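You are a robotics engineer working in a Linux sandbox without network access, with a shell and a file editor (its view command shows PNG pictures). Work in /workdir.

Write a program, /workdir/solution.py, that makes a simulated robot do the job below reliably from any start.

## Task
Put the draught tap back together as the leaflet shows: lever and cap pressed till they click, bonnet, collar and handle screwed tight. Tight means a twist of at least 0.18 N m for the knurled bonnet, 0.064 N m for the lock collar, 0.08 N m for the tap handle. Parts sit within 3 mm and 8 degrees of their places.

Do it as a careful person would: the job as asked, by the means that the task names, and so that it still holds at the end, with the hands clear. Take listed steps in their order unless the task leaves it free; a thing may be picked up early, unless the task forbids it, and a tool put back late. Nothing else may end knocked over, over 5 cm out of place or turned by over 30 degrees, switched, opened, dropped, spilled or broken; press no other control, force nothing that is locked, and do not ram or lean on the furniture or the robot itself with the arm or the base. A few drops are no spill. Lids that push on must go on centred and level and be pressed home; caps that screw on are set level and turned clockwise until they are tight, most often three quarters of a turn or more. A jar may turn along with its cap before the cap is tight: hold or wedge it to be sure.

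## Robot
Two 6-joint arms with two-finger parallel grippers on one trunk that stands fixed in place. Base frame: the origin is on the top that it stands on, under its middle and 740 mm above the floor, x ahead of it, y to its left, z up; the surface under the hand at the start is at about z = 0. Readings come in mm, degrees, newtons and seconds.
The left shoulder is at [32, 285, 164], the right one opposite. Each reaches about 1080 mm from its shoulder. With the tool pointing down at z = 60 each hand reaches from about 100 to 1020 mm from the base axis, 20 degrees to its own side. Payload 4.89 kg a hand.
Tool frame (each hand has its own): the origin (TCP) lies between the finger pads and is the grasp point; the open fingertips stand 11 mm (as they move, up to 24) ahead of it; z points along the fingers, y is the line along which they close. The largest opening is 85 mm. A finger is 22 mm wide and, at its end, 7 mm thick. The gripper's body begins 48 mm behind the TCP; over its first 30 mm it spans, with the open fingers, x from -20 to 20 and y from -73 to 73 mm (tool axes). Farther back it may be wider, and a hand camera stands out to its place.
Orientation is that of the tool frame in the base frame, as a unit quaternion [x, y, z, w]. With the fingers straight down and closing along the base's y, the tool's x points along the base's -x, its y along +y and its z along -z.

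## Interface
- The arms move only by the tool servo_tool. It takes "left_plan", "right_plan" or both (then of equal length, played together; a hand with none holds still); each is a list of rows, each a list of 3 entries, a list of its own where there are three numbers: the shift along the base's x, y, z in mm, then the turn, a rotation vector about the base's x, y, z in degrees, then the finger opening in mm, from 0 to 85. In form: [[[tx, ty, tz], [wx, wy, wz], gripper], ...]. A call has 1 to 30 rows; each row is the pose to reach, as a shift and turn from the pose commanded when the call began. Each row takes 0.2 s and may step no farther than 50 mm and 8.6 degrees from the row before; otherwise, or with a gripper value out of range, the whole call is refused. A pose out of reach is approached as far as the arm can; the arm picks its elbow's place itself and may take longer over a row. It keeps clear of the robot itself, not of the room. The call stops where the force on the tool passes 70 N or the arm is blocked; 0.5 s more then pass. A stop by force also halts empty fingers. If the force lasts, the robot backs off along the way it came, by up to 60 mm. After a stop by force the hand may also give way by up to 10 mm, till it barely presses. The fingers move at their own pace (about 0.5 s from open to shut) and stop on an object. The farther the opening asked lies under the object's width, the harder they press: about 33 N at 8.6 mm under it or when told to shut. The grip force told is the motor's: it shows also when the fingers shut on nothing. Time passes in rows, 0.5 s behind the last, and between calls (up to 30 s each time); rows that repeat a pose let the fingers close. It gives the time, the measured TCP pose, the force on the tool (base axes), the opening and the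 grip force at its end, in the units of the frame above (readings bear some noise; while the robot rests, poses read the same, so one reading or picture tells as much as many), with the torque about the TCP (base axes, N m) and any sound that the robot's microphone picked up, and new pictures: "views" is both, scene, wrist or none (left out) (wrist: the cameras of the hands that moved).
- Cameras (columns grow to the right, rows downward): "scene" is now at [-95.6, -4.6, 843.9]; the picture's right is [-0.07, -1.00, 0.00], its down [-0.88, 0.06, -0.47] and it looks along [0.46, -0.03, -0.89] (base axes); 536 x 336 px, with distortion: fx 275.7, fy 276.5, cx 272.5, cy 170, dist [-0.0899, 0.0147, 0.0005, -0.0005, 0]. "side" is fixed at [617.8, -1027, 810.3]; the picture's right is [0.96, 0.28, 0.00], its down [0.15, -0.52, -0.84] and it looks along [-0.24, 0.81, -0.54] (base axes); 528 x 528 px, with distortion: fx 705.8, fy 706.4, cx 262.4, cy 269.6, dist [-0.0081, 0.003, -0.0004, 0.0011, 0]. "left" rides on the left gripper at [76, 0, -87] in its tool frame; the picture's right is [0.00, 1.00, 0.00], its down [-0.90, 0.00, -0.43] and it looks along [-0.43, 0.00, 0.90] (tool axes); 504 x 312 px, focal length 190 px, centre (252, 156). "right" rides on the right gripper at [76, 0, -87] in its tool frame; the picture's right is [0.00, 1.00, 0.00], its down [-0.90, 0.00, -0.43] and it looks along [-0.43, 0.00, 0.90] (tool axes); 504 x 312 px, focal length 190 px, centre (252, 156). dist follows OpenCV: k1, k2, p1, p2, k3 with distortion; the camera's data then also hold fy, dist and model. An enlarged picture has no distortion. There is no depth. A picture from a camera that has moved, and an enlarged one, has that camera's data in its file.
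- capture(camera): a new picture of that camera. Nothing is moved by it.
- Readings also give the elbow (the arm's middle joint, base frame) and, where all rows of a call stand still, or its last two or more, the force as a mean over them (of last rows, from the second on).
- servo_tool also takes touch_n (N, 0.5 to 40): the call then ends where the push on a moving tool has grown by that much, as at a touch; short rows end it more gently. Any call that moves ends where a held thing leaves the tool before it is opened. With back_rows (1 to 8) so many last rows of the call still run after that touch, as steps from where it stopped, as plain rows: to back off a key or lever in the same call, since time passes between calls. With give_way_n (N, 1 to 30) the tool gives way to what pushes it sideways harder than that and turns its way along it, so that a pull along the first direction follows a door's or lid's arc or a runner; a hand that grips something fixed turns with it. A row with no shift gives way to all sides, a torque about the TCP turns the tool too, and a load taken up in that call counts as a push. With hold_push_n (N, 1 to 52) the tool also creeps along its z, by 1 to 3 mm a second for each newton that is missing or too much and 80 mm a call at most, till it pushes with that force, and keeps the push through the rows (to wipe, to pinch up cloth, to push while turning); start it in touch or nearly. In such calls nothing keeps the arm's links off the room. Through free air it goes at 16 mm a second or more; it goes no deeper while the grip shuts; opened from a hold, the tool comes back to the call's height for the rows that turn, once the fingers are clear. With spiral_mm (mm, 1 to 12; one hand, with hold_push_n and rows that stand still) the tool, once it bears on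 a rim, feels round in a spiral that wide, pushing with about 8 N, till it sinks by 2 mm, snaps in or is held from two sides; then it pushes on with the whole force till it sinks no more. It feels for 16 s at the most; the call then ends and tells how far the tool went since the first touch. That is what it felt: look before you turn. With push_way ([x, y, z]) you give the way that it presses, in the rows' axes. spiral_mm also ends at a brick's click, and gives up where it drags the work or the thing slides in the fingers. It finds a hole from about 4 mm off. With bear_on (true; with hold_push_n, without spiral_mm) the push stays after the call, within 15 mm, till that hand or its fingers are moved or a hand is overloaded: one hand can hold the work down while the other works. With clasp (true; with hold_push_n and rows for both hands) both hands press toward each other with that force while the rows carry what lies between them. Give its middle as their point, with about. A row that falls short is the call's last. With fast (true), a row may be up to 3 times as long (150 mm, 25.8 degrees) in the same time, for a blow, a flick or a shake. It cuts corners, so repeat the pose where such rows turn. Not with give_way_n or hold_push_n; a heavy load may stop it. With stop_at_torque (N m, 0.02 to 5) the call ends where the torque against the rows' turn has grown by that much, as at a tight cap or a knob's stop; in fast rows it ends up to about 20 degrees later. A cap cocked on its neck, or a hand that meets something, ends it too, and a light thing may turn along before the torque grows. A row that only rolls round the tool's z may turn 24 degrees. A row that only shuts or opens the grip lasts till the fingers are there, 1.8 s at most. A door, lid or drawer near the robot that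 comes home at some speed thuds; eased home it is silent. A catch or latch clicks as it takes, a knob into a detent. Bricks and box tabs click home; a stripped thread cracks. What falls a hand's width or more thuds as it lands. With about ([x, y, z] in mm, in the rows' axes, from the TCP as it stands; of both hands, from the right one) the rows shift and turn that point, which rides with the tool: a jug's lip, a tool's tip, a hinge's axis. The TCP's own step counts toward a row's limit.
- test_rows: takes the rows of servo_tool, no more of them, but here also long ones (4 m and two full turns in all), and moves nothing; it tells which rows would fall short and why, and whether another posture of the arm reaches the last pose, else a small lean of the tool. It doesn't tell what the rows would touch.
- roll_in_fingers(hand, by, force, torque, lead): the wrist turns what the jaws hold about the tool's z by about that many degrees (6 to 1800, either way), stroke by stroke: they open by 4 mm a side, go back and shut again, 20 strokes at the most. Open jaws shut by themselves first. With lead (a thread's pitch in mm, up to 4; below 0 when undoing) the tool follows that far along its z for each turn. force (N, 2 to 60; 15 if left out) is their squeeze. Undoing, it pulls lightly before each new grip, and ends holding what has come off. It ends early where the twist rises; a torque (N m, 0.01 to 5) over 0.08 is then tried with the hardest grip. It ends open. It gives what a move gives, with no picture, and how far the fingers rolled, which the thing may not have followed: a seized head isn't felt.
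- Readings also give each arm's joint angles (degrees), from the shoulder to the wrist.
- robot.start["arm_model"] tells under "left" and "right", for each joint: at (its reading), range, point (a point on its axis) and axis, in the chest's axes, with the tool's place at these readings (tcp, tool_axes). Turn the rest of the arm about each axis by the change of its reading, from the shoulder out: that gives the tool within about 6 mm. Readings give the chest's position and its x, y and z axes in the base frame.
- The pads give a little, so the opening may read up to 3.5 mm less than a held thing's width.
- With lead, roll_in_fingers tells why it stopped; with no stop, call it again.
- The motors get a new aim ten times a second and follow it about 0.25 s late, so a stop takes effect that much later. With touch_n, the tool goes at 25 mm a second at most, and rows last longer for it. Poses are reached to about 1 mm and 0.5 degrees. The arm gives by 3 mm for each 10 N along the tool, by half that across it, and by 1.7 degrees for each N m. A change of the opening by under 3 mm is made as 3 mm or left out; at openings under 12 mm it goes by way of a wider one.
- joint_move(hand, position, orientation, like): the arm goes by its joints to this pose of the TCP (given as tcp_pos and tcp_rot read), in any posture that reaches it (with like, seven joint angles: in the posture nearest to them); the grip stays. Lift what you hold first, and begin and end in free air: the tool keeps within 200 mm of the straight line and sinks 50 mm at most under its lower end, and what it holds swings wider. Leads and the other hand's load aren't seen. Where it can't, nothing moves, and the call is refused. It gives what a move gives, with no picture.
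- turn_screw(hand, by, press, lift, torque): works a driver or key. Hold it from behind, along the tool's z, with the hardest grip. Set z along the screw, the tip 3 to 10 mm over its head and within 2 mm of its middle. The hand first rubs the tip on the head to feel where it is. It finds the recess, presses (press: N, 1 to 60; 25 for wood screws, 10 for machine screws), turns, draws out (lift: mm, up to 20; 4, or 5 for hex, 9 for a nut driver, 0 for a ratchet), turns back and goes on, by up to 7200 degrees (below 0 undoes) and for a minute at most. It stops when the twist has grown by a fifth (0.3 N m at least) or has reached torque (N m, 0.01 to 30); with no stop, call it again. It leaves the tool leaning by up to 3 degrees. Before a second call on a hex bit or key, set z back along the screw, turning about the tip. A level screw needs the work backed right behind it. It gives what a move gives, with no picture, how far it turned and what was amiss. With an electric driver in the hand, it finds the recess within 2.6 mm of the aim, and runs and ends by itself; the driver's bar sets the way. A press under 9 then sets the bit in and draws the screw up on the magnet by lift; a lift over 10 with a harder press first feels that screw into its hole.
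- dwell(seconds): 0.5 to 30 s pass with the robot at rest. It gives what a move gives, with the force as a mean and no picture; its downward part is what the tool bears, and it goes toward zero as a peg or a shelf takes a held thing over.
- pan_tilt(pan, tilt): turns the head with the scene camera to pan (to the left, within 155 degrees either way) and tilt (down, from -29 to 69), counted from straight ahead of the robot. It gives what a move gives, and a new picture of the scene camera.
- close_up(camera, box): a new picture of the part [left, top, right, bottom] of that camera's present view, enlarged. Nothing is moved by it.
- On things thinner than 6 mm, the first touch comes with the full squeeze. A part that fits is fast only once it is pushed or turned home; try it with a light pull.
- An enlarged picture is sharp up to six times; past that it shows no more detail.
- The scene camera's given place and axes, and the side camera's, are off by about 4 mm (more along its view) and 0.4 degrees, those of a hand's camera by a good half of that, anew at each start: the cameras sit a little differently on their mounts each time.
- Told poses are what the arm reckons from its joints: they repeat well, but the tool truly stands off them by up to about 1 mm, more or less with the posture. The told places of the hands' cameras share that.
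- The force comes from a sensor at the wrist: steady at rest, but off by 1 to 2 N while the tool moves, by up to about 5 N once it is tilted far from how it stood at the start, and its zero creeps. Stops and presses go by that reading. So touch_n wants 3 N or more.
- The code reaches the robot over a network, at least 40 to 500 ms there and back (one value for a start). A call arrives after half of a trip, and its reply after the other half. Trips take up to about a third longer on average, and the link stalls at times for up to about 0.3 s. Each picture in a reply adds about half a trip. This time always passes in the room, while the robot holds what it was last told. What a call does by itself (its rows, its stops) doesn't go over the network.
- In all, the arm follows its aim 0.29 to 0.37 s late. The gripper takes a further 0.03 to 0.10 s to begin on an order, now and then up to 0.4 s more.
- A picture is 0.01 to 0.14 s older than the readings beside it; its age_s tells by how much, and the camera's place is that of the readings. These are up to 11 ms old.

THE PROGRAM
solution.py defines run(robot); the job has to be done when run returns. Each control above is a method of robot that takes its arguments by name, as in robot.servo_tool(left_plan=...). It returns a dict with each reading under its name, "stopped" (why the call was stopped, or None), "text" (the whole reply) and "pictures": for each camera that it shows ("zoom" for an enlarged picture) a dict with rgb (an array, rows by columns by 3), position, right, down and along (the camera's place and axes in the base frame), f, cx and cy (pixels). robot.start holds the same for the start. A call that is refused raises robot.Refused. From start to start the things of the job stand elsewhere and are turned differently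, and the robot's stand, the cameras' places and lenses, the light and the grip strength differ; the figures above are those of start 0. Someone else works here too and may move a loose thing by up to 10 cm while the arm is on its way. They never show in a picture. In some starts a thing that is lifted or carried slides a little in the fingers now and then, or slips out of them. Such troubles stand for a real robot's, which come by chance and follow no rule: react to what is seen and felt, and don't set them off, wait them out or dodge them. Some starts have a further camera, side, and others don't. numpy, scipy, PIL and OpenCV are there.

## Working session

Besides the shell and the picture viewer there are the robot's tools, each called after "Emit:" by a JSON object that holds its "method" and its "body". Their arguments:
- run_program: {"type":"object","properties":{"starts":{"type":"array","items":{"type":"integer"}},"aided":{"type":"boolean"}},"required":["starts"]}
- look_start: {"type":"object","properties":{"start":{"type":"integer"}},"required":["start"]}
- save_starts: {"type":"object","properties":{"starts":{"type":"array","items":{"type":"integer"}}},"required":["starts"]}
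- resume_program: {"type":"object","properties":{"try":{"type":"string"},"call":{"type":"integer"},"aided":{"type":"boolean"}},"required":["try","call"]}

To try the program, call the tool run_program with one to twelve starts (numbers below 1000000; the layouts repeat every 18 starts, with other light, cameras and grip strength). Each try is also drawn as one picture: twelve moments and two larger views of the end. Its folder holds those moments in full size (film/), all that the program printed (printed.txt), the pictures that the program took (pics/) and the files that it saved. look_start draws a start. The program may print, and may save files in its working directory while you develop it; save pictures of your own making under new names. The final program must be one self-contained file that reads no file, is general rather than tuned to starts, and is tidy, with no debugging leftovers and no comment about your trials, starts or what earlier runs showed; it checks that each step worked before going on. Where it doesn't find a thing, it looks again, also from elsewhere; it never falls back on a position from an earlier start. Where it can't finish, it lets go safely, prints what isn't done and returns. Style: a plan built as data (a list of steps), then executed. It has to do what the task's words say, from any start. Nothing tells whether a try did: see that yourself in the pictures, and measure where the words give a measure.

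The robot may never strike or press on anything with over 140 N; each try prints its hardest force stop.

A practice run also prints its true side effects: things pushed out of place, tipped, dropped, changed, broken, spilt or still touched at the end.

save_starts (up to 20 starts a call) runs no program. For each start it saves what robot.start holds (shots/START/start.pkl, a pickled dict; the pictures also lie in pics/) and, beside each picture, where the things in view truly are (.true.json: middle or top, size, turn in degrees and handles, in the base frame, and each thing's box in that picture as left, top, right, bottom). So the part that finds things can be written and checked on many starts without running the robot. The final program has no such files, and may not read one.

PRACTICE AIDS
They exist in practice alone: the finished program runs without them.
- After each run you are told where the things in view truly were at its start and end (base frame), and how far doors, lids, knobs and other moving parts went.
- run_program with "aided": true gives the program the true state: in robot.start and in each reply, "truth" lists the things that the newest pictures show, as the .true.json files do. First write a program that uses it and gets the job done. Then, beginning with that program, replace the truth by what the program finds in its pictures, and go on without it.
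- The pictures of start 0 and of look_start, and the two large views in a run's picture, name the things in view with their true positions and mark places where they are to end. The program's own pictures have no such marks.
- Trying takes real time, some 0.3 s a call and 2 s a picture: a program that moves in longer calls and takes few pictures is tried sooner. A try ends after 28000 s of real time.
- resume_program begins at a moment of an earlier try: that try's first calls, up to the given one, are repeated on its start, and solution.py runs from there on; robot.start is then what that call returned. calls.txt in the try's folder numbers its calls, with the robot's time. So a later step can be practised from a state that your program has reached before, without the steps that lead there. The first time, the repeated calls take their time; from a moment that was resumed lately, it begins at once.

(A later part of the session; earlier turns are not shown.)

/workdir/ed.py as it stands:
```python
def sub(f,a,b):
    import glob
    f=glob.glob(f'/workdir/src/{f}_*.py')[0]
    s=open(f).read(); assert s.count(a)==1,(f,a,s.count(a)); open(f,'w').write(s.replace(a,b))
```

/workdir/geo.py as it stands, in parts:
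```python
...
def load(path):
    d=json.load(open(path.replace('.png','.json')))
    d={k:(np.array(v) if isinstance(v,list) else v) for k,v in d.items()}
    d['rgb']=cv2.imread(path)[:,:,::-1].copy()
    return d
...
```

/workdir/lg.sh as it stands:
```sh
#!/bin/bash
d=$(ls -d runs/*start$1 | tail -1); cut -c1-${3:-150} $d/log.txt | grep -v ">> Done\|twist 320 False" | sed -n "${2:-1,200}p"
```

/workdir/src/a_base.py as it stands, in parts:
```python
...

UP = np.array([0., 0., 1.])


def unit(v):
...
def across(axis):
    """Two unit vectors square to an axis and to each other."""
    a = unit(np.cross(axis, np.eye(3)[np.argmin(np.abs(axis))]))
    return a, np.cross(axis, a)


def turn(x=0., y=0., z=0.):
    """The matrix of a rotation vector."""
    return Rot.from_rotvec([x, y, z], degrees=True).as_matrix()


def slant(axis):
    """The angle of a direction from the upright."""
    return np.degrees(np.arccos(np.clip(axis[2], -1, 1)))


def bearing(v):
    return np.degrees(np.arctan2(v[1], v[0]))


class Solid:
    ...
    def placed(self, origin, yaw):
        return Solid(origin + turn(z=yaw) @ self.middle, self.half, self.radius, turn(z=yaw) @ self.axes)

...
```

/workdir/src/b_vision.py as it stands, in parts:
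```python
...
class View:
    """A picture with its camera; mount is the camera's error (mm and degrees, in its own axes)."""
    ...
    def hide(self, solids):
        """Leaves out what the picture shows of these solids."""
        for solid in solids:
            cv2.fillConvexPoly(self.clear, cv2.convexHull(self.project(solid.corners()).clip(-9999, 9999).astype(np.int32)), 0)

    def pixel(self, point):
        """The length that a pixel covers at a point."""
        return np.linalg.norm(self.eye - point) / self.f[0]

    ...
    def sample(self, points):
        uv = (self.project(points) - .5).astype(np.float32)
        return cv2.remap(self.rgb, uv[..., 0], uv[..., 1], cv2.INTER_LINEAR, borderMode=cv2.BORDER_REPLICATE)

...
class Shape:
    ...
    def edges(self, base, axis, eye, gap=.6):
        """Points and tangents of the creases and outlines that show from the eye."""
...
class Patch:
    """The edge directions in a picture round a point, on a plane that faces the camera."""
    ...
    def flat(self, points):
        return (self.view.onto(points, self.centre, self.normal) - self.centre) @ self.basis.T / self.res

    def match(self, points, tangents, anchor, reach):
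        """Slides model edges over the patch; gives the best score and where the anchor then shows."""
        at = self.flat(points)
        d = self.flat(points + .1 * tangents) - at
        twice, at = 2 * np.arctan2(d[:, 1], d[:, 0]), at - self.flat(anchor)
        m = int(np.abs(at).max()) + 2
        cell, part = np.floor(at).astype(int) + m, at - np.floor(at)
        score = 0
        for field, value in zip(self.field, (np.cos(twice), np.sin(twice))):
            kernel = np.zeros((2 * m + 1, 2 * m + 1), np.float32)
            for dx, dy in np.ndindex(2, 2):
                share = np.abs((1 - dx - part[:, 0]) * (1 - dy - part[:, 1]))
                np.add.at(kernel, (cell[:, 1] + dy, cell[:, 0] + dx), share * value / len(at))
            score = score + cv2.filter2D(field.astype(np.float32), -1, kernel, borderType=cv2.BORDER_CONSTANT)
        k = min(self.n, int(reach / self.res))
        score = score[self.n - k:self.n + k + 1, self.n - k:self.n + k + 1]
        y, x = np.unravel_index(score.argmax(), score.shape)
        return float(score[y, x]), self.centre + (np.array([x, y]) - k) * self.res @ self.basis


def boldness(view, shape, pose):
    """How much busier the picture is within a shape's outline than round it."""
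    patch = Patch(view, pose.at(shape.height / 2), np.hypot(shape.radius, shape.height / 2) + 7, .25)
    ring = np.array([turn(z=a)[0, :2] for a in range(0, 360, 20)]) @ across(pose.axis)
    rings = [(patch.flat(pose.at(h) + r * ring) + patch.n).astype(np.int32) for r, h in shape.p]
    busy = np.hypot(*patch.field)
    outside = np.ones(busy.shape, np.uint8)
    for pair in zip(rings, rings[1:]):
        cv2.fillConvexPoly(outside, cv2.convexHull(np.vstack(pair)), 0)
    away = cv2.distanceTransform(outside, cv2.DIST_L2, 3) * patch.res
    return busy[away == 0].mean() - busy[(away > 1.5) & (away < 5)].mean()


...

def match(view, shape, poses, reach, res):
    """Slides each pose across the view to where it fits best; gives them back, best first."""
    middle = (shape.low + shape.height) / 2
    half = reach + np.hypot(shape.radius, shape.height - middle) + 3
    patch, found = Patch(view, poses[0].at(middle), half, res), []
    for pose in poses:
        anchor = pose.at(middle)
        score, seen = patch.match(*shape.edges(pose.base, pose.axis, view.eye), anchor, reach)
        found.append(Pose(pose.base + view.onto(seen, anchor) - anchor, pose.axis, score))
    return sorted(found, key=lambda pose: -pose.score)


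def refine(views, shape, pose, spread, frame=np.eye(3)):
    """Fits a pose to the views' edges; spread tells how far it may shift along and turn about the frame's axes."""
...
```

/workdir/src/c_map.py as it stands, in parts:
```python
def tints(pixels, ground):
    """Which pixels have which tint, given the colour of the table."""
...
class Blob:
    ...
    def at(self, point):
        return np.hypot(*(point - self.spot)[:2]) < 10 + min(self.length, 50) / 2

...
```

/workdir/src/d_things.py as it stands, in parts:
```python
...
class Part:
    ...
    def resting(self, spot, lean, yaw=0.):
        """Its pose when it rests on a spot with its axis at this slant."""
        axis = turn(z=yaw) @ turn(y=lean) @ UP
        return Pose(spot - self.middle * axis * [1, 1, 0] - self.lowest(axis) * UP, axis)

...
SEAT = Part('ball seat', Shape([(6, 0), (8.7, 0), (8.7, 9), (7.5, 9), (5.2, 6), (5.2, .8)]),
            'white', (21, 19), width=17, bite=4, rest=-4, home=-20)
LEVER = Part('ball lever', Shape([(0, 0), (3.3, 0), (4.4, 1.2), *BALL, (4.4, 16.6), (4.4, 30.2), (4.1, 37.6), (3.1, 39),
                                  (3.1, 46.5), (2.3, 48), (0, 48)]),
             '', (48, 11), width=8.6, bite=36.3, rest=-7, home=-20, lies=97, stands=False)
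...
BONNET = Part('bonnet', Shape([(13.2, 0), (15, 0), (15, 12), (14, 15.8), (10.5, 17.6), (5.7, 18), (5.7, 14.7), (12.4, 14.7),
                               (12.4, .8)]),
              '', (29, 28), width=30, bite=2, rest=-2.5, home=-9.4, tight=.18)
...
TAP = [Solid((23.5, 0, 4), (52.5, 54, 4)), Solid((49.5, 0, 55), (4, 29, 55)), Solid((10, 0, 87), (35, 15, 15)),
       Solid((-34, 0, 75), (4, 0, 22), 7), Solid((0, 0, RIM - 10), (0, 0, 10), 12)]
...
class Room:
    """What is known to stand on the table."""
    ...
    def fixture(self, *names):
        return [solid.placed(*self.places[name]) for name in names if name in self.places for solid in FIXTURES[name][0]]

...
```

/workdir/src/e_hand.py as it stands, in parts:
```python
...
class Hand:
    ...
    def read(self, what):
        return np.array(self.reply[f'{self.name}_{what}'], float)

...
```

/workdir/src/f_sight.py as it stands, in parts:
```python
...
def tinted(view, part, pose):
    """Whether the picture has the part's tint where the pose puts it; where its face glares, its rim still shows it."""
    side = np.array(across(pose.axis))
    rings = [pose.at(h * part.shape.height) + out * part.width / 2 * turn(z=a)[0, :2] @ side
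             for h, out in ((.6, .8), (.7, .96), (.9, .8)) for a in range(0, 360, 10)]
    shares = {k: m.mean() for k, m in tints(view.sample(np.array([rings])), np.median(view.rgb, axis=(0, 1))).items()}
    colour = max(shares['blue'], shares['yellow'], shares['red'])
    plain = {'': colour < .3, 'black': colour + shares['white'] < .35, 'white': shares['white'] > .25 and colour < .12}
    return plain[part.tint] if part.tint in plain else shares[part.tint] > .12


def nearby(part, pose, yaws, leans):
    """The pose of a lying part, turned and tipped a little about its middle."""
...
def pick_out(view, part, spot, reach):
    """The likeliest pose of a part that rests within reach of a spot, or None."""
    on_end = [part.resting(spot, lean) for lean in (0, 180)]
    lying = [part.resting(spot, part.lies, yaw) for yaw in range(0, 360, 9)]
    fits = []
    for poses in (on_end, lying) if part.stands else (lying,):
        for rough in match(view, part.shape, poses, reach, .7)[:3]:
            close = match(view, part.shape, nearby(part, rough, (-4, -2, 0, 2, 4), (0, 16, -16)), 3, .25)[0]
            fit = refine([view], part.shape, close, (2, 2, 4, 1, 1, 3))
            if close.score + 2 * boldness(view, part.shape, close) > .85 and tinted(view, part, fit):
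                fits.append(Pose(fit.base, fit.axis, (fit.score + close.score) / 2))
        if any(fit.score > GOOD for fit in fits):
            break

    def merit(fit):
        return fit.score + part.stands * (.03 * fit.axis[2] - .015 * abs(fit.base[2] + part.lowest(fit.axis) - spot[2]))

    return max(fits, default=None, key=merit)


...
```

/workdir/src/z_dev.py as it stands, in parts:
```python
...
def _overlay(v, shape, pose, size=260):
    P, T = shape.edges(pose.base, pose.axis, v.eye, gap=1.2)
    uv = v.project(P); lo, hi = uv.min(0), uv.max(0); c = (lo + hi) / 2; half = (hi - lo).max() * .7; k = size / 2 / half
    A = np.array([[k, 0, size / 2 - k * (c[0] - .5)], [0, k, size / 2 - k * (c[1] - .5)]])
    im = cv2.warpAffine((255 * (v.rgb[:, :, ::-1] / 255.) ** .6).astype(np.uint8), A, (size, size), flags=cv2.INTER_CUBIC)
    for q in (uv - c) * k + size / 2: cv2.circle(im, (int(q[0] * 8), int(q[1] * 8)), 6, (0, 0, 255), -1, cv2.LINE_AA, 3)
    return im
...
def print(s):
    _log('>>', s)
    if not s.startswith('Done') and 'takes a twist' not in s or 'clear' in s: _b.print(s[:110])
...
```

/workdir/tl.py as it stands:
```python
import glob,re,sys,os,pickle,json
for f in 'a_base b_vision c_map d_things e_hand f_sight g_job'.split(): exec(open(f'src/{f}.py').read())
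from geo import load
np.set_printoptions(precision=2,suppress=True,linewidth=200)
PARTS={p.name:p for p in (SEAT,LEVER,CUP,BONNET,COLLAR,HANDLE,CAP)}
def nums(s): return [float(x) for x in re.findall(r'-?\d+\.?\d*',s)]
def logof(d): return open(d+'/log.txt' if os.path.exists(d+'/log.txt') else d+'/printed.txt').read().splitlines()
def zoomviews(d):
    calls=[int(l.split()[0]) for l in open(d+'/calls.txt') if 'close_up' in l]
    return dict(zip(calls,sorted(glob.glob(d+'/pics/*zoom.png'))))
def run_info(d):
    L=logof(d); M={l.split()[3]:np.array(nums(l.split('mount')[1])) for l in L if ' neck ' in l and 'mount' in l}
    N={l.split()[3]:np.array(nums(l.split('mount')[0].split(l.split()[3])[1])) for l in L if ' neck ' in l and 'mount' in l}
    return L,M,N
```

```bash
cd /workdir && ./lg.sh 57 1,400 260; echo; ./lg.sh 65 1,400 220 | grep -v "twist\|tighten" | sed -n '1,3p;/on_tap seat/,$p' | head -60; echo; ./lg.sh 68 1,400 200 | grep -v "twist\|tighten" | sed -n '/dropped lock collar/,+14p'; ls runs/045_start57/pics
```

```text
[9 t9] survey {'leaflet': (array([446.5, 154.5]), np.float64(-4.0)), 'tap': (array([280.5,  76.5]), np.float64(180.0)), 'board': (array([ 212.5, -135.5]), np.float64(109.0))} 10
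[12 t17] >> Stopped: the left hand's camera does not show the tap's neck. Not done: measure the neck with the left hand; measure the neck with the right hand; drop in the ball seat; press in the ball lever; put on the bearing cup; screw on the bonnet; screw on
[14 t22] real 14 s, cpu 2 s

[9 t6] survey {'leaflet': (array([506.5, 102.5]), np.float64(5.0)), 'tap': (array([288.5,  68.5]), np.float64(0.0)), 'board': (array([ 324.5, -135.5]), np.float64(84.0))} 6
[31 t45] neck left [274.53  69.27 119.3 ] mount [-1.58 -0.14 -1.15 -0.17  0.04 -0.03]
[55 t79] neck right [274.75  69.98 118.6 ] mount [-2.08  0.73 -4.66  0.05  0.24 -0.12]
[141 t208] on_tap seat -20 (array([275.,  70., 104.]), 0, -48.0)
[144 t211] pick_out ball lever [365.61  18.75  -0.7 ] 28 None
[148 t222] pick_out ball lever [358.67 118.48  -0.7 ] 28 None
[151 t225] scan [358.67 118.48   9.  ] 8
[151 t225] scan [ 752.9  -406.76    9.  ] 8
[154 t228] scan [365.61  18.75   9.  ] 8
[159 t238] pick_out ball lever [ 310.75 -134.02    9.3 ] 62 None
[162 t242] scan [384.75  69.98   0.  ] 8
[165 t245] pick_out ball lever [298.25  69.98   7.3 ] 62 None
[172 t252] survey {'leaflet': (array([492.75, 103.98]), np.float64(5.0)), 'tap': (array([274.75,  69.98]), np.float64(0.0)), 'board': (array([ 310.75, -134.02]), np.float64(84.0))} 10
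[176 t259] pick_out ball lever [378.31  16.09  -0.7 ] 28 None
[179 t262] pick_out ball lever [398.67  77.92  -0.7 ] 28 None
[185 t273] scan [398.67  77.92   9.  ] 8
[188 t275] scan [378.31  16.09   9.  ] 8
[191 t279] scan [170. 290.   0.] 8
[196 t287] scan [ 170. -290.    0.] 8
[199 t291] scan [120.   0.   0.] 8
[205 t302] scan [ 20. 150.   0.] 10
[209 t308]    ! test_rows right hand would fall short: row 11, 12, 13, 14 (row 11: the arm would meet the robot's body; short by 26.0 mm and 9.0 degrees; another posture of the arm reaches the last pose)
[210 t308]    ! test_rows left hand would fall short: row 11, 12, 13 (row 11: the arm would meet the robot's body; short by 45.0 mm and 5.0 degrees; no clear posture reaches the last pose from here; it does with the tool
[211 t308]    ! test_rows left hand would fall short: row 11, 12, 13 (row 11: the arm would meet the robot's body; short by 37.0 mm and 4.0 degrees; no clear posture reaches the last pose from here; it does with the tool
[212 t308]    ! test_rows left hand would fall short: row 10, 11, 12, 13 (row 10: the arm would meet the robot's body; short by 17.0 mm and 1.0 degrees; no clear posture reaches the last pose from here; it does with the 
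[213 t308]    ! test_rows left hand would fall short: row 10, 11, 12, 13 (row 10: the arm would meet the robot's body; short by 9.0 mm and 1.0 degrees; no clear posture reaches the last pose from here; it does with the t
[214 t308]    ! test_rows left hand would fall short: row 11, 12, 13 (row 11: the arm would meet the robot's body; short by 49.0 mm and 5.0 degrees; no clear posture reaches the last pose from here; it does with the tool
[215 t308]    ! test_rows left hand would fall short: row 11, 12, 13 (row 11: the arm would meet the robot's body; short by 41.0 mm and 4.0 degrees; no clear posture reaches the last pose from here; it does with the tool
[216 t308]    ! test_rows left hand would fall short: row 11, 12, 13 (row 11: the arm would meet the robot's body; short by 55.0 mm and 7.0 degrees; no clear posture reaches the last pose from here; it does with the tool
[217 t308]    ! test_rows left hand would fall short: row 11, 12, 13 (row 11: the arm would meet the robot's body; short by 49.0 mm and 6.0 degrees; no clear posture reaches the last pose from here; it does with the tool
[218 t308]    ! test_rows left hand would fall short: row 10, 11, 12, 13 (row 10: the arm would meet the robot's body; short by 4.0 mm and 1.0 degrees; no clear posture reaches the last pose from here; it does with the t
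[219 t308]    ! test_rows left hand would fall short: row 11, 12, 13 (row 11: the arm would meet the robot's body; short by 94.0 mm and 14.0 degrees; no clear posture reaches the last pose from here; it does with the too
[220 t308]    ! test_rows left hand would fall short: row 11, 12, 13, 14 (row 11: the arm would meet the robot's body; short by 61.0 mm and 11.0 degrees; no clear posture reaches the last pose from here)
[220 t308] scan [-110.71  -27.2     9.  ] 10
[220 t308] scan [114.86 379.43   9.  ] 10
[224 t317] scan [  20. -150.    0.] 12
[227 t321] pick_out ball lever [-22.24 -75.64  -0.7 ] 28 None
[231 t328]    ! test_rows left hand would fall short: row 11, 12, 13, 14 (row 11: the arm would meet the robot's body; short by 25.0 mm and 8.0 degrees; another posture of the arm reaches the last pose)
[232 t328]    ! test_rows left hand would fall short: row 11, 12, 13, 14 (row 11: the arm would meet the robot's body; short by 26.0 mm and 9.0 degrees; another posture of the arm reaches the last pose)
[233 t328]    ! test_rows right hand would fall short: row 11, 12, 13 (row 11: the arm would meet the robot's body; short by 43.0 mm and 5.0 degrees; no clear posture reaches the last pose from here; it does with the too
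[234 t328]    ! test_rows right hand would fall short: row 11, 12, 13 (row 11: the arm would meet the robot's body; short by 35.0 mm and 4.0 degrees; no clear posture reaches the last pose from here; it does with the too
[235 t328]    ! test_rows right hand would fall short: row 10, 11, 12, 13 (row 10: the arm would meet the robot's body; short by 15.0 mm and 1.0 degrees; no clear posture reaches the last pose from here; it does with the
[236 t328]    ! test_rows right hand would fall short: row 10, 11, 12, 13 (row 10: the arm would meet the robot's body; short by 8.0 mm and 1.0 degrees; no clear posture reaches the last pose from here; it does with the 
[237 t328]    ! test_rows right hand would fall short: row 11, 12, 13 (row 11: the arm would meet the robot's body; short by 47.0 mm and 5.0 degrees; no clear posture reaches the last pose from here; it does with the too
[238 t328]    ! test_rows right hand would fall short: row 11, 12, 13 (row 11: the arm would meet the robot's body; short by 41.0 mm and 4.0 degrees; no clear posture reaches the last pose from here; it does with the too
[239 t328]    ! test_rows right hand would fall short: row 11, 12, 13 (row 11: the arm would meet the robot's body; short by 54.0 mm and 7.0 degrees; no clear posture reaches the last pose from here; it does with the too
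[240 t328]    ! test_rows right hand would fall short: row 11, 12, 13 (row 11: the arm would meet the robot's body; short by 48.0 mm and 6.0 degrees; no clear posture reaches the last pose from here; it does with the too
[241 t328]    ! test_rows right hand would fall short: row 11, 12, 13 (row 11: the arm would meet the robot's body; short by 97.0 mm and 14.0 degrees; no clear posture reaches the last pose from here; it does with the to
[242 t328]    ! test_rows right hand would fall short: row 11, 12, 13 (row 11: the arm would meet the robot's body; short by 93.0 mm and 14.0 degrees; no clear posture reaches the last pose from here; it does with the to
[243 t328]    ! test_rows right hand would fall short: row 11, 12, 13, 14 (row 11: the arm would meet the robot's body; short by 59.0 mm and 10.0 degrees; no clear posture reaches the last pose from here)
[244 t328]    ! test_rows right hand would fall short: row 11, 12, 13 (row 11: the arm would meet the robot's body; short by 42.0 mm and 5.0 degrees; no clear posture reaches the last pose from here; it does with the too
[245 t328]    ! test_rows right hand would fall short: row 11, 12, 13 (row 11: the arm would meet the robot's body; short by 38.0 mm and 4.0 degrees; no clear posture reaches the last pose from here; it does with the too
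[245 t328] scan [-110.34   28.71    9.  ] 12
[248 t336] scan [-22.24 -75.64   9.  ] 12
[248 t336] scan [ 117.81 -382.98    9.  ] 12
[253 t344] scan [400. 280.   0.] 12
[258 t349] scan [ 400. -280.    0.] 12
[261 t353] scan [280.   0.   0.] 12
[266 t361] scan [260. 460.   0.] 12
[271 t367] scan [ 260. -460.    0.] 12

[364 t597] dropped lock collar -55 [310. 160. 132.] (array([247., 108.,   5.]), 180, -17.0)
[367 t601] pick_out lock collar [310.21 160.    -0.6 ] 28 None
[370 t604] scan [310.21 160.     9.  ] 4
[373 t608] pick_out lock collar [248.04 108.49  -0.6 ] 28 mid [248.13 107.91   5.9 ] slant 1.2 yaw -21 score 0.77
[376 t610] pin_down mid [248.04 108.09   4.51] slant 0.0 yaw -16 score 0.61
[380 t617] took left yaw -195 lean 0 [-0.33  0.   25.89] F [ 0.4  0.3 -0.5] Tz -0.02 w 19.9 gf 22.0
[385 t628] in_fingers shift [ 0.    0.   -0.13] lean 0.0 score 0.60
[385 t628]    true-est [-0.44 -0.45  0.13] tilt 180
[386 t632]   push 4 False h 19.93  F [ 0.6 -0.1  0.3] Tz -0.01 w 19.9 gf 21.3
[387 t636]   push 3.5 False h 7.83  F [0.3 1.  2.6] Tz -0.01 w 19.9 gf 21.5
[387 t636] set on 7.83 (rest 16.8) off [-0.03 -0.03] F [0.3 1.  2.6] Tz -0.01 w 19.9 gf 21.5
[396 t656] >> lock collar: it slipped out of the fingers; looking for it
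[399 t658] on_tap None true (array([326., -30., 131.]), 180, -165.0) score 0.30 off [0.04 0.08] slant 0.0
[402 t661] pick_out lock collar [325.63 -30.35   7.4 ] 28 None
[405 t664] scan [325.63 -30.35   0.  ] 3
000_left.json
000_left.png
000_right.json
000_right.png
000_scene.json
000_scene.png
000_side.json
000_side.png
006_scene.json
006_scene.png
007_zoom.json
007_zoom.png
008_zoom.json
008_zoom.png
009_zoom.json
009_zoom.png
010_zoom.json
010_zoom.png
014_zoom.json
014_zoom.png
```

```bash
cd /workdir && cat > t47.py <<'EOF'
exec(open("tl.py").read())
d='runs/045_start65'; L,M,N=run_info(d); z=zoomviews(d); ims=[]
room=Room(); room.places={'tap':(np.array([274.75,69.98,0]),0.)}
for call,spot in ((144,(365.61,18.75,-.7)),(176,(378.31,16.09,-.7))):
    pic=load(z[call]); v=View(pic,M['right']); part=LEVER; spot=np.array(spot); v.hide(room.fixture('tap')[1:])
    lying=[part.resting(spot,part.lies,yaw) for yaw in range(0,360,9)]
    for rough in match(v,part.shape,lying,28,.7)[:3]:
        close=match(v,part.shape,nearby(part,rough,(-4,-2,0,2,4),(0,16,-16)),3,.25)[0]
        fit=refine([v],part.shape,close,(2,2,4,1,1,3))
        print(call,'%.2f %.2f bold %.2f'%(rough.score,close.score,boldness(v,part.shape,close)),tinted(v,part,fit),'%.2f'%fit.score,fit.at(24),bearing(fit.axis))
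    im=v.rgb[:,:,::-1].copy(); im[v.clear==0]//=2; ims.append(cv2.resize(im,None,fx=1.5,fy=1.5))
cv2.imwrite('v/a.png',np.hstack(ims))
EOF
python t47.py
```

```text
144 0.24 0.26 bold -0.04 True 0.25 [344.8   22.8    8.95] 89.97828514342322
144 0.23 0.24 bold -0.02 True 0.18 [344.23  22.56   7.08] 87.53851288728151
144 0.23 0.22 bold 0.04 True 0.18 [341.61  19.87   4.55] -175.0013234944803
176 0.26 0.20 bold 0.28 True 0.21 [367.31  15.19   5.3 ] 98.38865900529794
176 0.23 0.17 bold 0.33 True 0.16 [366.68  16.37   2.83] 93.59873724371738
176 0.21 0.19 bold 0.25 True 0.19 [368.02  21.21   4.7 ] -86.66544444120157
```

View /workdir/v/a.png

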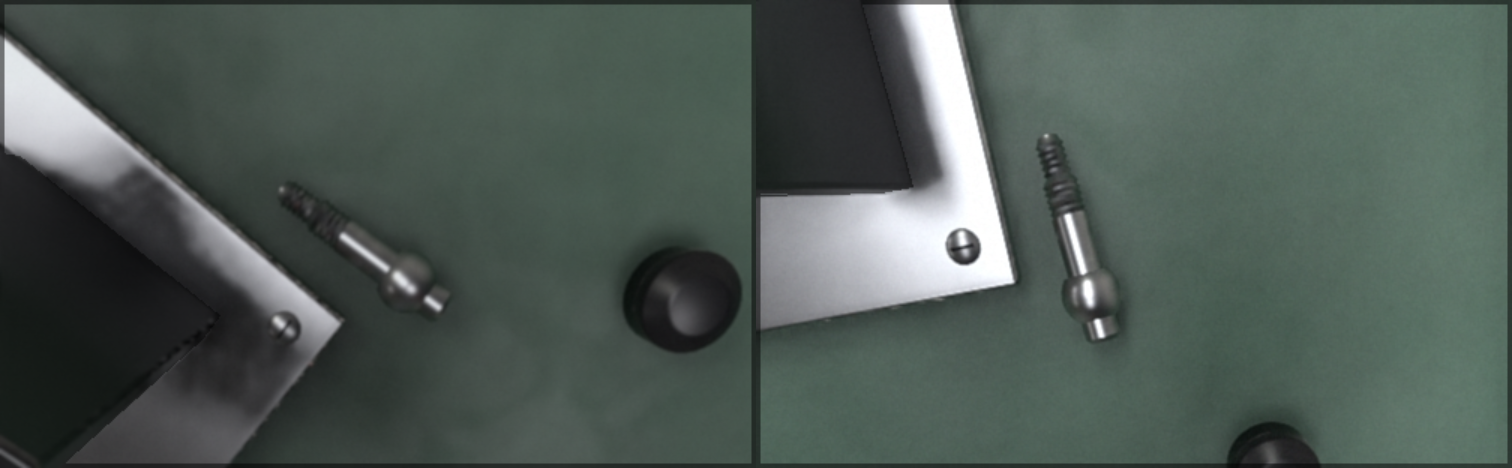

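```bash
cd /workdir && cat > t48.py <<'EOF'
exec(open("tl.py").read())
exec(open('src/z_dev.py').read().split('def _save')[0])
d='runs/045_start65'; L,M,N=run_info(d); z=zoomviews(d); ims=[]
for call in (144,176):
    pic=load(z[call]); v=View(pic,M['right']); part=LEVER; print(v.eye, v.pixel(np.array([366,20,5])))
    spot=np.array([367,18,-.7])
    best=match(v,part.shape,[part.resting(spot,97,y) for y in range(80,120,1)],6,.25)
    print([(round(bearing(b.axis)),round(b.score,2)) for b in best[:5]],best[0].at(24),boldness(v,part.shape,best[0]))
    b7=match(v,part.shape,[part.resting(spot,97,y) for y in range(81,120,9)],6,.7); print([(round(bearing(b.axis)),round(b.score,2)) for b in b7])
    ims.append(_overlay(v,part.shape,best[0],500))
    p=Patch(v,best[0].at(24),36,.25); ims.append(cv2.cvtColor(cv2.resize((np.hypot(*p.field)*255).astype(np.uint8),(500,500)),cv2.COLOR_GRAY2BGR))
cv2.imwrite('v/a.png',np.hstack(ims))
EOF
python t48.py; grep -h "pick_out ball lever.*mid" runs/03[3-9]*/log.txt runs/04*/log.txt | awk '{print $NF}' | sort -n | tr '\n' ' '
```

```text
[377.1   29.87 182.41] 0.4001696487281792
[(95, 0.28), (96, 0.27), (94, 0.27), (97, 0.24), (93, 0.23)] [365.76  22.     5.28] 0.4075481722370268
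[(99, 0.22), (90, 0.2), (108, 0.17), (117, 0.16), (81, 0.16)]
[378.36  31.47 183.02] 0.3925740251690716
[(96, 0.4), (95, 0.39), (97, 0.35), (94, 0.35), (98, 0.32)] [365.27  22.26   5.28] 0.43351818510869733
[(99, 0.26), (90, 0.22), (81, 0.19), (108, 0.18), (117, 0.17)]
0.21 0.24 0.30 0.30 0.31 0.31 0.32 0.32 0.32 0.32 0.32 0.32 0.33 0.33 0.33 0.33 0.34 0.34 0.34 0.35 0.35 0.35 0.35 0.36 0.37 0.37 0.37 0.37 0.37 0.38 0.38 0.38 0.38 0.39 0.39 0.39 0.39 0.39 0.39 0.39 0.39 0.39 0.40 0.40 0.40 0.40 0.40 0.40 0.40 0.41 0.41 0.41 0.41 0.41 0.42 0.42 0.42 0.42 0.42 0.42 0.42 0.42 0.43 0.43 0.43 0.43 0.43 0.43 0.43 0.44 0.44 0.44 0.44 0.45 0.45 0.45 0.45 0.46 0.46 0.46 0.46 0.47 0.47 0.47 0.49 0.49 
```

View /workdir/v/a.png

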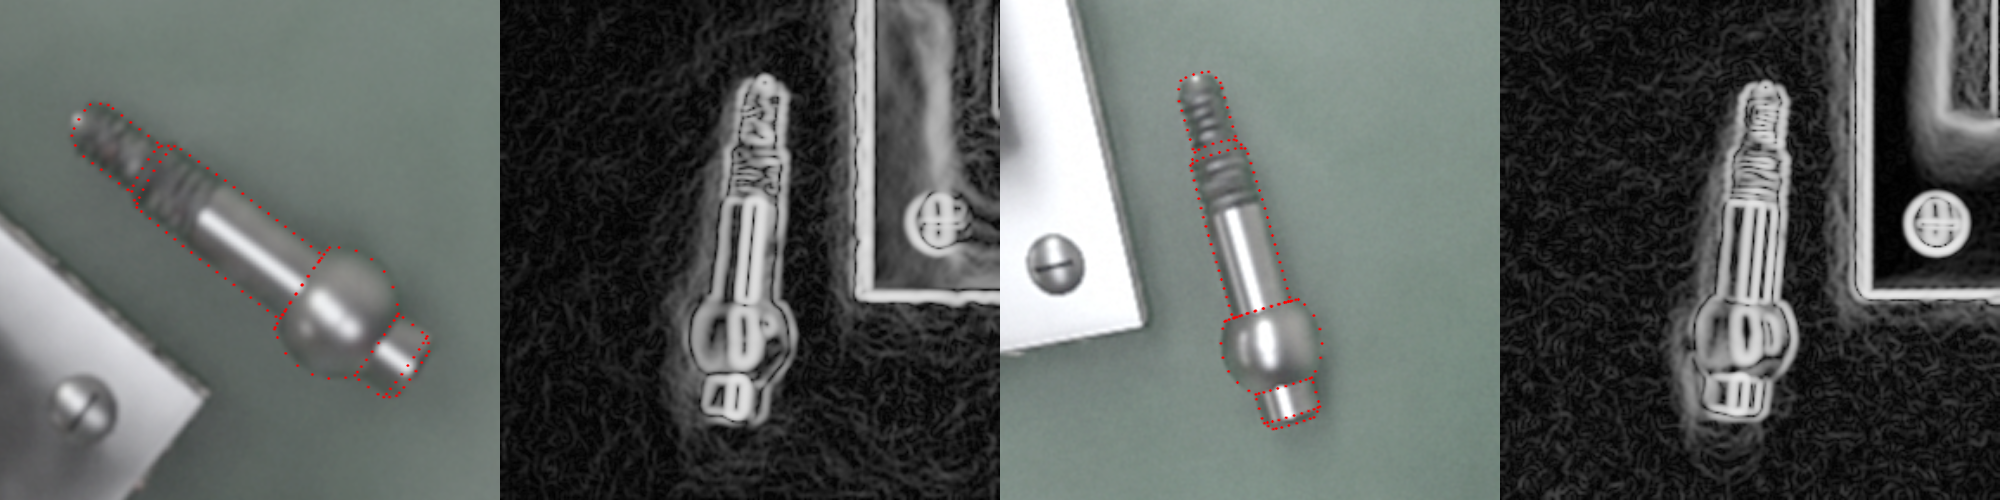

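```bash
cd /workdir && cp src/b_vision.py v/b_old.py && cp src/f_sight.py v/f_old.py && python - <<'EOF'
from ed import sub
sub('b', '''    def match(self, points, tangents, anchor, reach):
        """Slides model edges over the patch; gives the best score and where the anchor then shows."""
        at = self.flat(points)
''', '''    def agreement(self, points, tangents, anchor):
        """For each place of the anchor, how well the picture's edges run along the model's."""
        at = self.flat(points)
''')
sub('b', '''        k = min(self.n, int(reach / self.res))
        score = score[self.n - k:self.n + k + 1, self.n - k:self.n + k + 1]
        y, x = np.unravel_index(score.argmax(), score.shape)
        return float(score[y, x]), self.centre + (np.array([x, y]) - k) * self.res @ self.basis


def boldness(view, shape, pose):
    """How much busier the picture is within a shape's outline than round it."""
    patch = Patch(view, pose.at(shape.height / 2), np.hypot(shape.radius, shape.height / 2) + 7, .25)
    ring = np.array([turn(z=a)[0, :2] for a in range(0, 360, 20)]) @ across(pose.axis)
    rings = [(patch.flat(pose.at(h) + r * ring) + patch.n).astype(np.int32) for r, h in shape.p]
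    busy = np.hypot(*patch.field)
    outside = np.ones(busy.shape, np.uint8)
    for pair in zip(rings, rings[1:]):
        cv2.fillConvexPoly(outside, cv2.convexHull(np.vstack(pair)), 0)
    away = cv2.distanceTransform(outside, cv2.DIST_L2, 3) * patch.res
    return busy[away == 0].mean() - busy[(away > 1.5) & (away < 5)].mean()
''', '''        return score

    def boldness(self, shape, pose, anchor):
        """For each place of the anchor, how much busier the picture is within the shape's outline than round it."""
        ring = CIRCLE @ across(pose.axis)
        rings = np.array([self.flat(pose.at(h) + r * ring) for r, h in shape.p]) - self.flat(anchor)
        m = int(np.abs(rings).max() + 5 / self.res) + 1
        outside = np.ones((2 * m + 1, 2 * m + 1), np.uint8)
        for pair in zip(rings, rings[1:]):
            cv2.fillConvexPoly(outside, cv2.convexHull(np.round(np.vstack(pair) + m).astype(np.int32)), 0)
        away = cv2.distanceTransform(outside, cv2.DIST_L2, 3) * self.res
        inner, outer = away == 0, (away > 1.5) & (away < 5)
        return cv2.filter2D(np.hypot(*self.field), -1, (inner / inner.sum() - outer / outer.sum()).astype(np.float32))

    def best(self, score, reach):
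        """The highest score within reach of the middle, and its place."""
        k = min(self.n, int(reach / self.res))
        score = score[self.n - k:self.n + k + 1, self.n - k:self.n + k + 1]
        y, x = np.unravel_index(score.argmax(), score.shape)
        return float(score[y, x]), self.centre + (np.array([x, y]) - k) * self.res @ self.basis
''')
sub('b', '''def match(view, shape, poses, reach, res):
    """Slides each pose across the view to where it fits best; gives them back, best first."""
    middle = (shape.low + shape.height) / 2
    half = reach + np.hypot(shape.radius, shape.height - middle) + 3
''', '''def match(view, shape, poses, reach, res, bold=0):
    """Slides each pose across the view to where it fits best, its boldness counted so many times; gives them back, best first."""
    middle = (shape.low + shape.height) / 2
    half = reach + np.hypot(shape.radius, shape.height - middle) + (7 if bold else 3)
''')
sub('b', '''        score, seen = patch.match(*shape.edges(pose.base, pose.axis, view.eye), anchor, reach)
''', '''        scores = patch.agreement(*shape.edges(pose.base, pose.axis, view.eye), anchor)
        score, seen = patch.best(scores + bold * patch.boldness(shape, pose, anchor) if bold else scores, reach)
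''')
sub('a', "UP = np.array([0., 0., 1.])\n", "UP = np.array([0., 0., 1.])\nCIRCLE = np.array([(np.cos(a), np.sin(a)) for a in np.radians(range(0, 360, 10))])\n")
sub('f', "for yaw in range(0, 360, 9)]", "for yaw in range(0, 360, 6)]")
sub('f', "for rough in match(view, part.shape, poses, reach, .7)[:3]:", "for rough in match(view, part.shape, poses, reach, .7, bold=1)[:3]:")
sub('f', "if close.score + 2 * boldness(view, part.shape, close) > .85 and", "if match(view, part.shape, [close], 0, .25, bold=2)[0].score > .85 and")
sub('f', '''    side = np.array(across(pose.axis))
    rings = [pose.at(h * part.shape.height) + out * part.width / 2 * turn(z=a)[0, :2] @ side
             for h, out in ((.6, .8), (.7, .96), (.9, .8)) for a in range(0, 360, 10)]
    shares = {k: m.mean() for k, m in tints(view.sample(np.array([rings])), np.median(view.rgb, axis=(0, 1))).items()}
''', '''    ring = part.width / 2 * CIRCLE @ across(pose.axis)
    rings = np.array([pose.at(h * part.shape.height) + out * ring for h, out in ((.6, .8), (.7, .96), (.9, .8))])
    shares = {k: m.mean() for k, m in tints(view.sample(rings), np.median(view.rgb, axis=(0, 1))).items()}
''')
EOF
cat > t49.py <<'EOF'
"""regression of pick_out over saved runs:  t49.py k n [part]"""
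exec(open("tl.py").read())
import time
k,n=int(sys.argv[1]),int(sys.argv[2]); only=sys.argv[3] if len(sys.argv)>3 else None
cases=[]
for d in sorted(glob.glob('runs/03[3-9]*')+glob.glob('runs/04[0145]*')):
    if not os.path.exists(d+'/log.txt'): continue
    L,M,N=run_info(d); z=zoomviews(d)
    if len(M)<2: continue
    for i,l in enumerate(L):
        m=re.match(r'\[(\d+) t\d+\] pick_out (.*?) \[(.*?)\] (\d+) (.*)',l)
        if not m or only and m[2]!=only: continue
        took=[x for x in L[i+1:i+4] if ' took ' in x]; took=took and ' pick_out ' not in L[i+1]+L[min(i+2,len(L)-1)] and took[0].split()[3]
        cases.append((d,int(m[1]),z[max(c for c in z if c<=int(m[1]))],M,N,took,PARTS[m[2]],np.array(nums(m[3])),int(m[4]),m[5],sum('on_tap' in x for x in L[:i])))
t=time.time(); cnt={}
for d,call,f,M,N,took,part,spot,reach,res,_ in cases[k::n]:
    pic=load(f); hand=took or ('left' if pic['position'][1]>N['right'][1] else 'right'); v=View(pic,M[hand])
    neck=N['right']; v.hide([s.placed(neck*[1,1,0],0) for s in TAP[1:]])
    p=pick_out(v,part,spot,reach); old=nums(res) if res.startswith('mid') else None
    if p is None: tag='none' if old is None else 'LOST'
    elif old is None: tag='NEW'
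    else:
        ax=turn(z=old[4])@turn(y=old[3])@UP
        tag='same' if np.linalg.norm((p.at(part.middle)-old[:3])[:2])<2 and (ax@p.axis>.95 or not part.sided and ax@p.axis<-.95) else 'DIFF'
    cnt[tag]=cnt.get(tag,0)+1
    if tag.isupper(): print(tag,d[5:],call,part.name,bool(took),spot,res[:70],'->',p and (p.at(part.middle),round(slant(p.axis)),round(bearing(p.axis)),round(p.score,2)),flush=True)
print(cnt,time.time()-t)
EOF
(OMP_NUM_THREADS=1 python t49.py 0 2 > v/r0.txt & OMP_NUM_THREADS=1 python t49.py 1 2 > v/r1.txt; wait); cat v/r0.txt v/r1.txt | sort | cut -c1-220
```

```text
DIFF 033_start52 353 cap True [351.66  24.48  -0.3 ] mid [347.17  20.61   8.82] slant 1.1 yaw -67 score 0.74 -> (array([348.9 ,  25.77,  12.49]), 1, -81, 0.71)
DIFF 038_start50 77 ball lever False [ 325.28 -247.73    9.4 ] mid [ 343.18 -251.31   12.37] slant 96.7 yaw -176 score 0.24 -> (array([ 343.45, -251.67,   12.92]), 97, 9, 0.33)
DIFF 038_start50 84 ball lever True [ 343.18 -251.31    9.4 ] mid [ 344.24 -251.61   14.25] slant 96.9 yaw 9 score 0.35 -> (array([ 344.49, -253.7 ,   13.2 ]), 97, 8, 0.29)
DIFF 039_start56 284 bonnet True [219.53 119.92  -0.7 ] mid [220.21 117.41   5.69] slant 0.5 yaw -179 score 0.39 -> (array([220.16, 118.24,   7.02]), 180, 19, 0.55)
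DIFF 039_start56 302 bonnet True [220.2  119.94  -0.7 ] mid [211.77 107.71   9.33] slant 6.8 yaw -129 score 0.52 -> (array([211.91, 107.67,   6.21]), 180, 114, 0.6)
DIFF 039_start56 392 bonnet True [219.83 120.21  -0.7 ] mid [214.63 112.39   9.52] slant 9.3 yaw -85 score 0.50 -> (array([214.76, 112.27,   6.37]), 180, -52, 0.58)
DIFF 039_start56 446 bonnet True [220.05 119.7   -0.7 ] mid [215.23 111.35   9.19] slant 6.9 yaw 87 score 0.50 -> (array([215.32, 111.35,   6.35]), 180, -9, 0.57)
DIFF 039_start56 467 bonnet True [220.25 119.79  -0.7 ] mid [220.42 118.59   9.2 ] slant 5.9 yaw 61 score 0.47 -> (array([220.52, 118.44,   6.45]), 180, 53, 0.55)
DIFF 039_start59 224 bonnet True [179.89  79.67   0.3 ] mid [172.27  78.7    9.72] slant 3.1 yaw 146 score 0.43 -> (array([172.62,  78.36,   7.07]), 179, 175, 0.53)
DIFF 040_start72 205 bonnet True [173.  -13.   -0.6] mid [173.08 -11.96   7.1 ] slant 2.3 yaw -82 score 0.41 -> (array([173.1 , -13.1 ,   5.79]), 179, -59, 0.59)
DIFF 040_start72 220 lock collar True [472.96  87.17  -0.6 ] mid [474.95  86.49   4.93] slant 1.2 yaw 95 score 0.74 -> (array([473.16,  88.88,   7.5 ]), 1, 142, 0.74)
DIFF 040_start72 310 cap True [ 324.34 -158.77   -0.6 ] mid [ 318.72 -160.29    9.76] slant 2.5 yaw 79 score 0.61 -> (array([ 318.68, -160.24,   11.13]), 178, -158, 0.72)
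DIFF 040_start72 57 ball seat False [159.11  24.9   -0.6 ] mid [161.79  24.     5.98] slant 1.2 yaw 2 score 0.74 -> (array([163.79,  26.18,   8.45]), 1, -5, 0.72)
DIFF 040_start77 110 ball seat True [ 400.  -245.    -0.4] mid [ 399.89 -245.63    5.52] slant 4.4 yaw 67 score 0.64 -> (array([ 399.96, -245.51,    4.68]), 179, -103, 0.7)
DIFF 040_start87 156 bonnet True [362.  299.    0.1] mid [361.05 298.51   9.26] slant 4.6 yaw 150 score 0.47 -> (array([361.26, 298.21,   6.83]), 180, 174, 0.56)
DIFF 041_start61 414 lock collar True [114.    44.82  -1.3 ] mid [114.25  44.21   6.15] slant 1.0 yaw 114 score 0.74 -> (array([114.93,  47.44,   7.91]), 1, 105, 0.73)
DIFF 044_start64 167 ball lever True [140.43 -80.23  -0.4 ] mid [141.27 -80.08   4.99] slant 97.4 yaw 90 score 0.47 -> (array([137.4 , -79.27,   6.18]), 97, 90, 0.47)
DIFF 045_start61 344 bonnet True [190.69 -30.15  -1.3 ] mid [194.73 -33.14  12.84] slant 90.2 yaw 138 score 0.29 -> (array([198.15, -33.6 ,  14.26]), 90, 138, 0.29)
DIFF 045_start62 101 ball seat True [300.1  159.82  -0.4 ] mid [298.92 159.03  11.58] slant 90.7 yaw 30 score 0.67 -> (array([298.93, 159.05,  11.12]), 89, -150, 0.67)
DIFF 045_start62 136 ball lever True [198.47 -57.54  -0.4 ] mid [196.45 -58.23   4.69] slant 97.0 yaw -157 score 0.33 -> (array([194.55, -59.42,   2.95]), 97, -157, 0.33)
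DIFF 045_start62 365 lock collar True [112.27  47.2   -0.4 ] mid [112.02  47.92   5.71] slant 1.2 yaw 93 score 0.78 -> (array([110.63,  46.19,   7.49]), 0, 80, 0.77)
DIFF 045_start62 444 handle False [159.76   0.06  -0.4 ] mid [146.2   22.87  23.07] slant 75.0 yaw -47 score 0.35 -> (array([135.62,  30.69,   8.34]), 88, -47, 0.58)
DIFF 045_start68 114 ball lever False [ 325.39 -247.96    9.4 ] mid [ 344.67 -248.55   15.35] slant 81.2 yaw 15 score 0.21 -> (array([ 344.4 , -251.61,   14.96]), 96, 9, 0.25)
LOST 033_start41 91 ball lever False [348.37  20.87   7.4 ] mid [393.14  50.41  14.93] slant 96.9 yaw -88 score 0.31 -> None
LOST 033_start42 156 bonnet False [ -31.86 -538.65   -1.2 ] mid [ -33.96 -546.35   14.14] slant 89.4 yaw -90 score 0.28 -> None
LOST 033_start42 167 bonnet False [ -33.96 -546.35   -1.2 ] mid [ -37.95 -547.29   15.55] slant 89.6 yaw -90 score 0.36 -> None
LOST 033_start42 175 bonnet False [ -37.95 -547.29   -1.2 ] mid [ -53.86 -545.58   13.86] slant 92.7 yaw 90 score 0.37 -> None
LOST 033_start42 186 bonnet False [ -53.86 -545.58   -1.2 ] mid [ -52.26 -547.29   15.45] slant 89.2 yaw -90 score 0.36 -> None
LOST 033_start47 101 ball seat False [ 334.83 -194.88    8.9 ] mid [ 335.05 -195.02   18.33] slant 90.2 yaw -6 score 0.60 -> None
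LOST 033_start47 116 ball seat False [ 335.05 -195.02    8.9 ] mid [ 335.03 -195.13   18.38] slant 90.4 yaw -6 score 0.60 -> None
LOST 033_start47 129 ball seat False [ 335.03 -195.13    8.9 ] mid [ 334.75 -194.88   19.01] slant 90.5 yaw -6 score 0.59 -> None
LOST 033_start47 144 ball seat False [ 334.75 -194.88    8.9 ] mid [ 334.83 -194.8    18.72] slant 90.3 yaw -6 score 0.60 -> None
LOST 033_start47 159 ball seat False [ 334.83 -194.8     8.9 ] mid [ 334.92 -195.     18.19] slant 90.4 yaw -6 score 0.59 -> None
LOST 033_start47 58 ball seat False [ 313.35 -131.54    8.9 ] mid [ 334.65 -193.56   18.36] slant 89.6 yaw -7 score 0.26 -> None
LOST 033_start47 71 ball seat False [ 334.65 -193.56    8.9 ] mid [ 335.09 -194.91   18.54] slant 90.2 yaw -6 score 0.61 -> None
LOST 033_start47 86 ball seat False [ 335.09 -194.91    8.9 ] mid [ 334.83 -194.88   18.6 ] slant 90.4 yaw -6 score 0.59 -> None
LOST 041_start87 78 ball seat False [248.67 -29.84   8.2 ] mid [294.99 -71.82  17.76] slant 90.1 yaw -2 score 0.35 -> None
NEW 033_start47 181 ball seat False [298.85  70.46   6.9 ] None -> (array([342.14,  27.63,  22.72]), 101, -180, 0.51)
NEW 033_start47 259 ball lever False [298.85  70.46   6.9 ] None -> (array([345.54, 100.54,  10.7 ]), 97, -83, 0.17)
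NEW 033_start50 77 ball lever False [ 325.32 -247.71    9.5 ] None -> (array([ 343.62, -250.72,   14.32]), 97, 6, 0.35)
NEW 038_start46 188 bonnet False [140.1  79.5  -0.5] None -> (array([129.52,  80.92,   7.34]), 1, -137, 0.36)
NEW 039_start56 206 bonnet False [ 405.23 -255.95    9.3 ] None -> (array([ 412.95, -223.32,   17.05]), 0, 179, 0.19)
NEW 039_start56 215 bonnet False [477.19 -39.31  -0.7 ] None -> (array([477.41, -40.68,   9.17]), 179, 112, 0.29)
NEW 039_start59 258 bonnet False [219.95 119.64   0.3 ] None -> (array([222.65, 118.46,  15.7 ]), 90, 60, 0.32)
NEW 039_start59 279 bonnet False [ 437.32 -140.15   10.3 ] None -> (array([ 433.7 , -106.29,   19.79]), 0, -53, 0.2)
NEW 039_start59 297 bonnet False [230.15 123.08   0.3 ] None -> (array([222.62, 118.42,  13.86]), 90, 60, 0.37)
NEW 039_start69 317 bonnet False [219.97 120.28  -0.3 ] None -> (array([219.31, 119.31,  13.97]), 89, -1, 0.37)
NEW 039_start69 338 bonnet False [ 287.71 -213.72    9.7 ] None -> (array([ 281.84, -186.46,   16.8 ]), 1, 105, 0.2)
NEW 040_start72 281 cap False [ 316.  -166.    -0.6] None -> (array([ 319. , -160. ,   11.1]), 178, 3, 0.73)
NEW 040_start74 304 cap False [ 311.  -157.    -1.1] None -> (array([ 310.13, -157.53,    9.42]), 2, 127, 0.65)
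NEW 040_start87 266 cap False [368.    4.    0.1] None -> (array([367.6 ,   3.53,  10.67]), 178, 93, 0.71)
NEW 041_start54 86 ball seat False [347.97 -29.88   8.2 ] None -> (array([386.99, -33.24,  18.32]), 87, 0, 0.6)
NEW 041_start59 310 lock collar False [339.8 348.6   0.4] None -> (array([339.03, 351.53,   6.84]), 1, 36, 0.62)
NEW 041_start87 396 lock collar False [372.06 166.97   0.2 ] None -> (array([372.23, 166.7 ,   6.34]), 1, 4, 0.76)
NEW 044_start56 93 ball seat False [348.67 -29.89   7.4 ] None -> (array([393.76,  13.72,  18.96]), 80, 0, 0.54)
NEW 044_start87 756 handle False [ 400.06 -320.06    0.3 ] None -> (array([ 397.63, -290.06,    7.25]), 91, -90, 0.56)
NEW 045_start65 144 ball lever False [365.61  18.75  -0.7 ] None -> (array([365.75,  21.1 ,   2.78]), 96, 95, 0.27)
NEW 045_start65 165 ball lever False [298.25  69.98   7.3 ] None -> (array([363.26,  21.31,   7.67]), 82, 98, 0.21)
NEW 045_start65 176 ball lever False [378.31  16.09  -0.7 ] None -> (array([365.27,  22.13,   4.74]), 97, 96, 0.43)
NEW 045_start65 64 ball seat False [298.25  69.98   7.3 ] None -> (array([338.96,  27.51,  16.88]), 93, 179, 0.46)
NEW 045_start68 122 ball lever False [ 344.67 -248.55    9.4 ] None -> (array([ 344.39, -251.8 ,   14.56]), 97, 9, 0.3)
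{'none': 122, 'same': 303, 'LOST': 7, 'NEW': 14, 'DIFF': 13} 294.7878954410553
{'same': 307, 'none': 125, 'LOST': 7, 'NEW': 10, 'DIFF': 10} 292.342129945755
```

```bash
cd /workdir && cat > t50.py <<'EOF'
exec(open("tl.py").read())
exec(open('src/z_dev.py').read().split('def _save')[0])
ims=[]
for d,call,part,spot,reach in (('033_start47',181,SEAT,(298.85,70.46,6.9),62),('041_start54',86,SEAT,(347.97,-29.88,8.2),62),('044_start56',93,SEAT,(348.67,-29.89,7.4),62),('045_start65',64,SEAT,(298.25,69.98,7.3),62),('039_start59',279,BONNET,(437.32,-140.15,10.3),62),('033_start47',259,LEVER,(298.85,70.46,6.9),62),('045_start62',101,SEAT,(300.1,159.82,-.4),28),('045_start68',122,LEVER,(344.67,-248.55,9.4),28)):
    d='runs/'+d; L,M,N=run_info(d); z=zoomviews(d); pic=load(z[call]); v=View(pic,M['left' if pic['position'][1]>N['right'][1] else 'right'])
    v.hide([s.placed(N['right']*[1,1,0],0) for s in TAP[1:]])
    p=pick_out(v,part,np.array(spot),reach)
    if p is None: print(d,None); continue
    e=match(v,part.shape,[p],1,.25)[0]; b=match(v,part.shape,[e],0,.25,bold=1)[0].score-e.score
    print(d,part.name,'score %.2f edge %.2f bold %.2f'%(p.score,e.score,b))
    v.rgb[v.clear==0]//=2; ims.append(_overlay(v,part.shape,p,300))
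while len(ims)%4: ims.append(ims[0]*0)
cv2.imwrite('v/a.png',np.vstack([np.hstack(ims[i:i+4]) for i in range(0,len(ims),4)]))
EOF
python t50.py
```

```text
runs/033_start47 ball seat score 0.51 edge 0.60 bold 0.22
runs/041_start54 ball seat score 0.60 edge 0.64 bold 0.22
runs/044_start56 ball seat score 0.54 edge 0.60 bold 0.21
runs/045_start65 ball seat score 0.46 edge 0.57 bold 0.19
runs/039_start59 bonnet score 0.20 edge 0.29 bold 0.30
runs/033_start47 ball lever score 0.17 edge 0.22 bold 0.34
runs/045_start62 ball seat score 0.67 edge 0.71 bold 0.16
runs/045_start68 ball lever score 0.30 edge 0.30 bold 0.34
```

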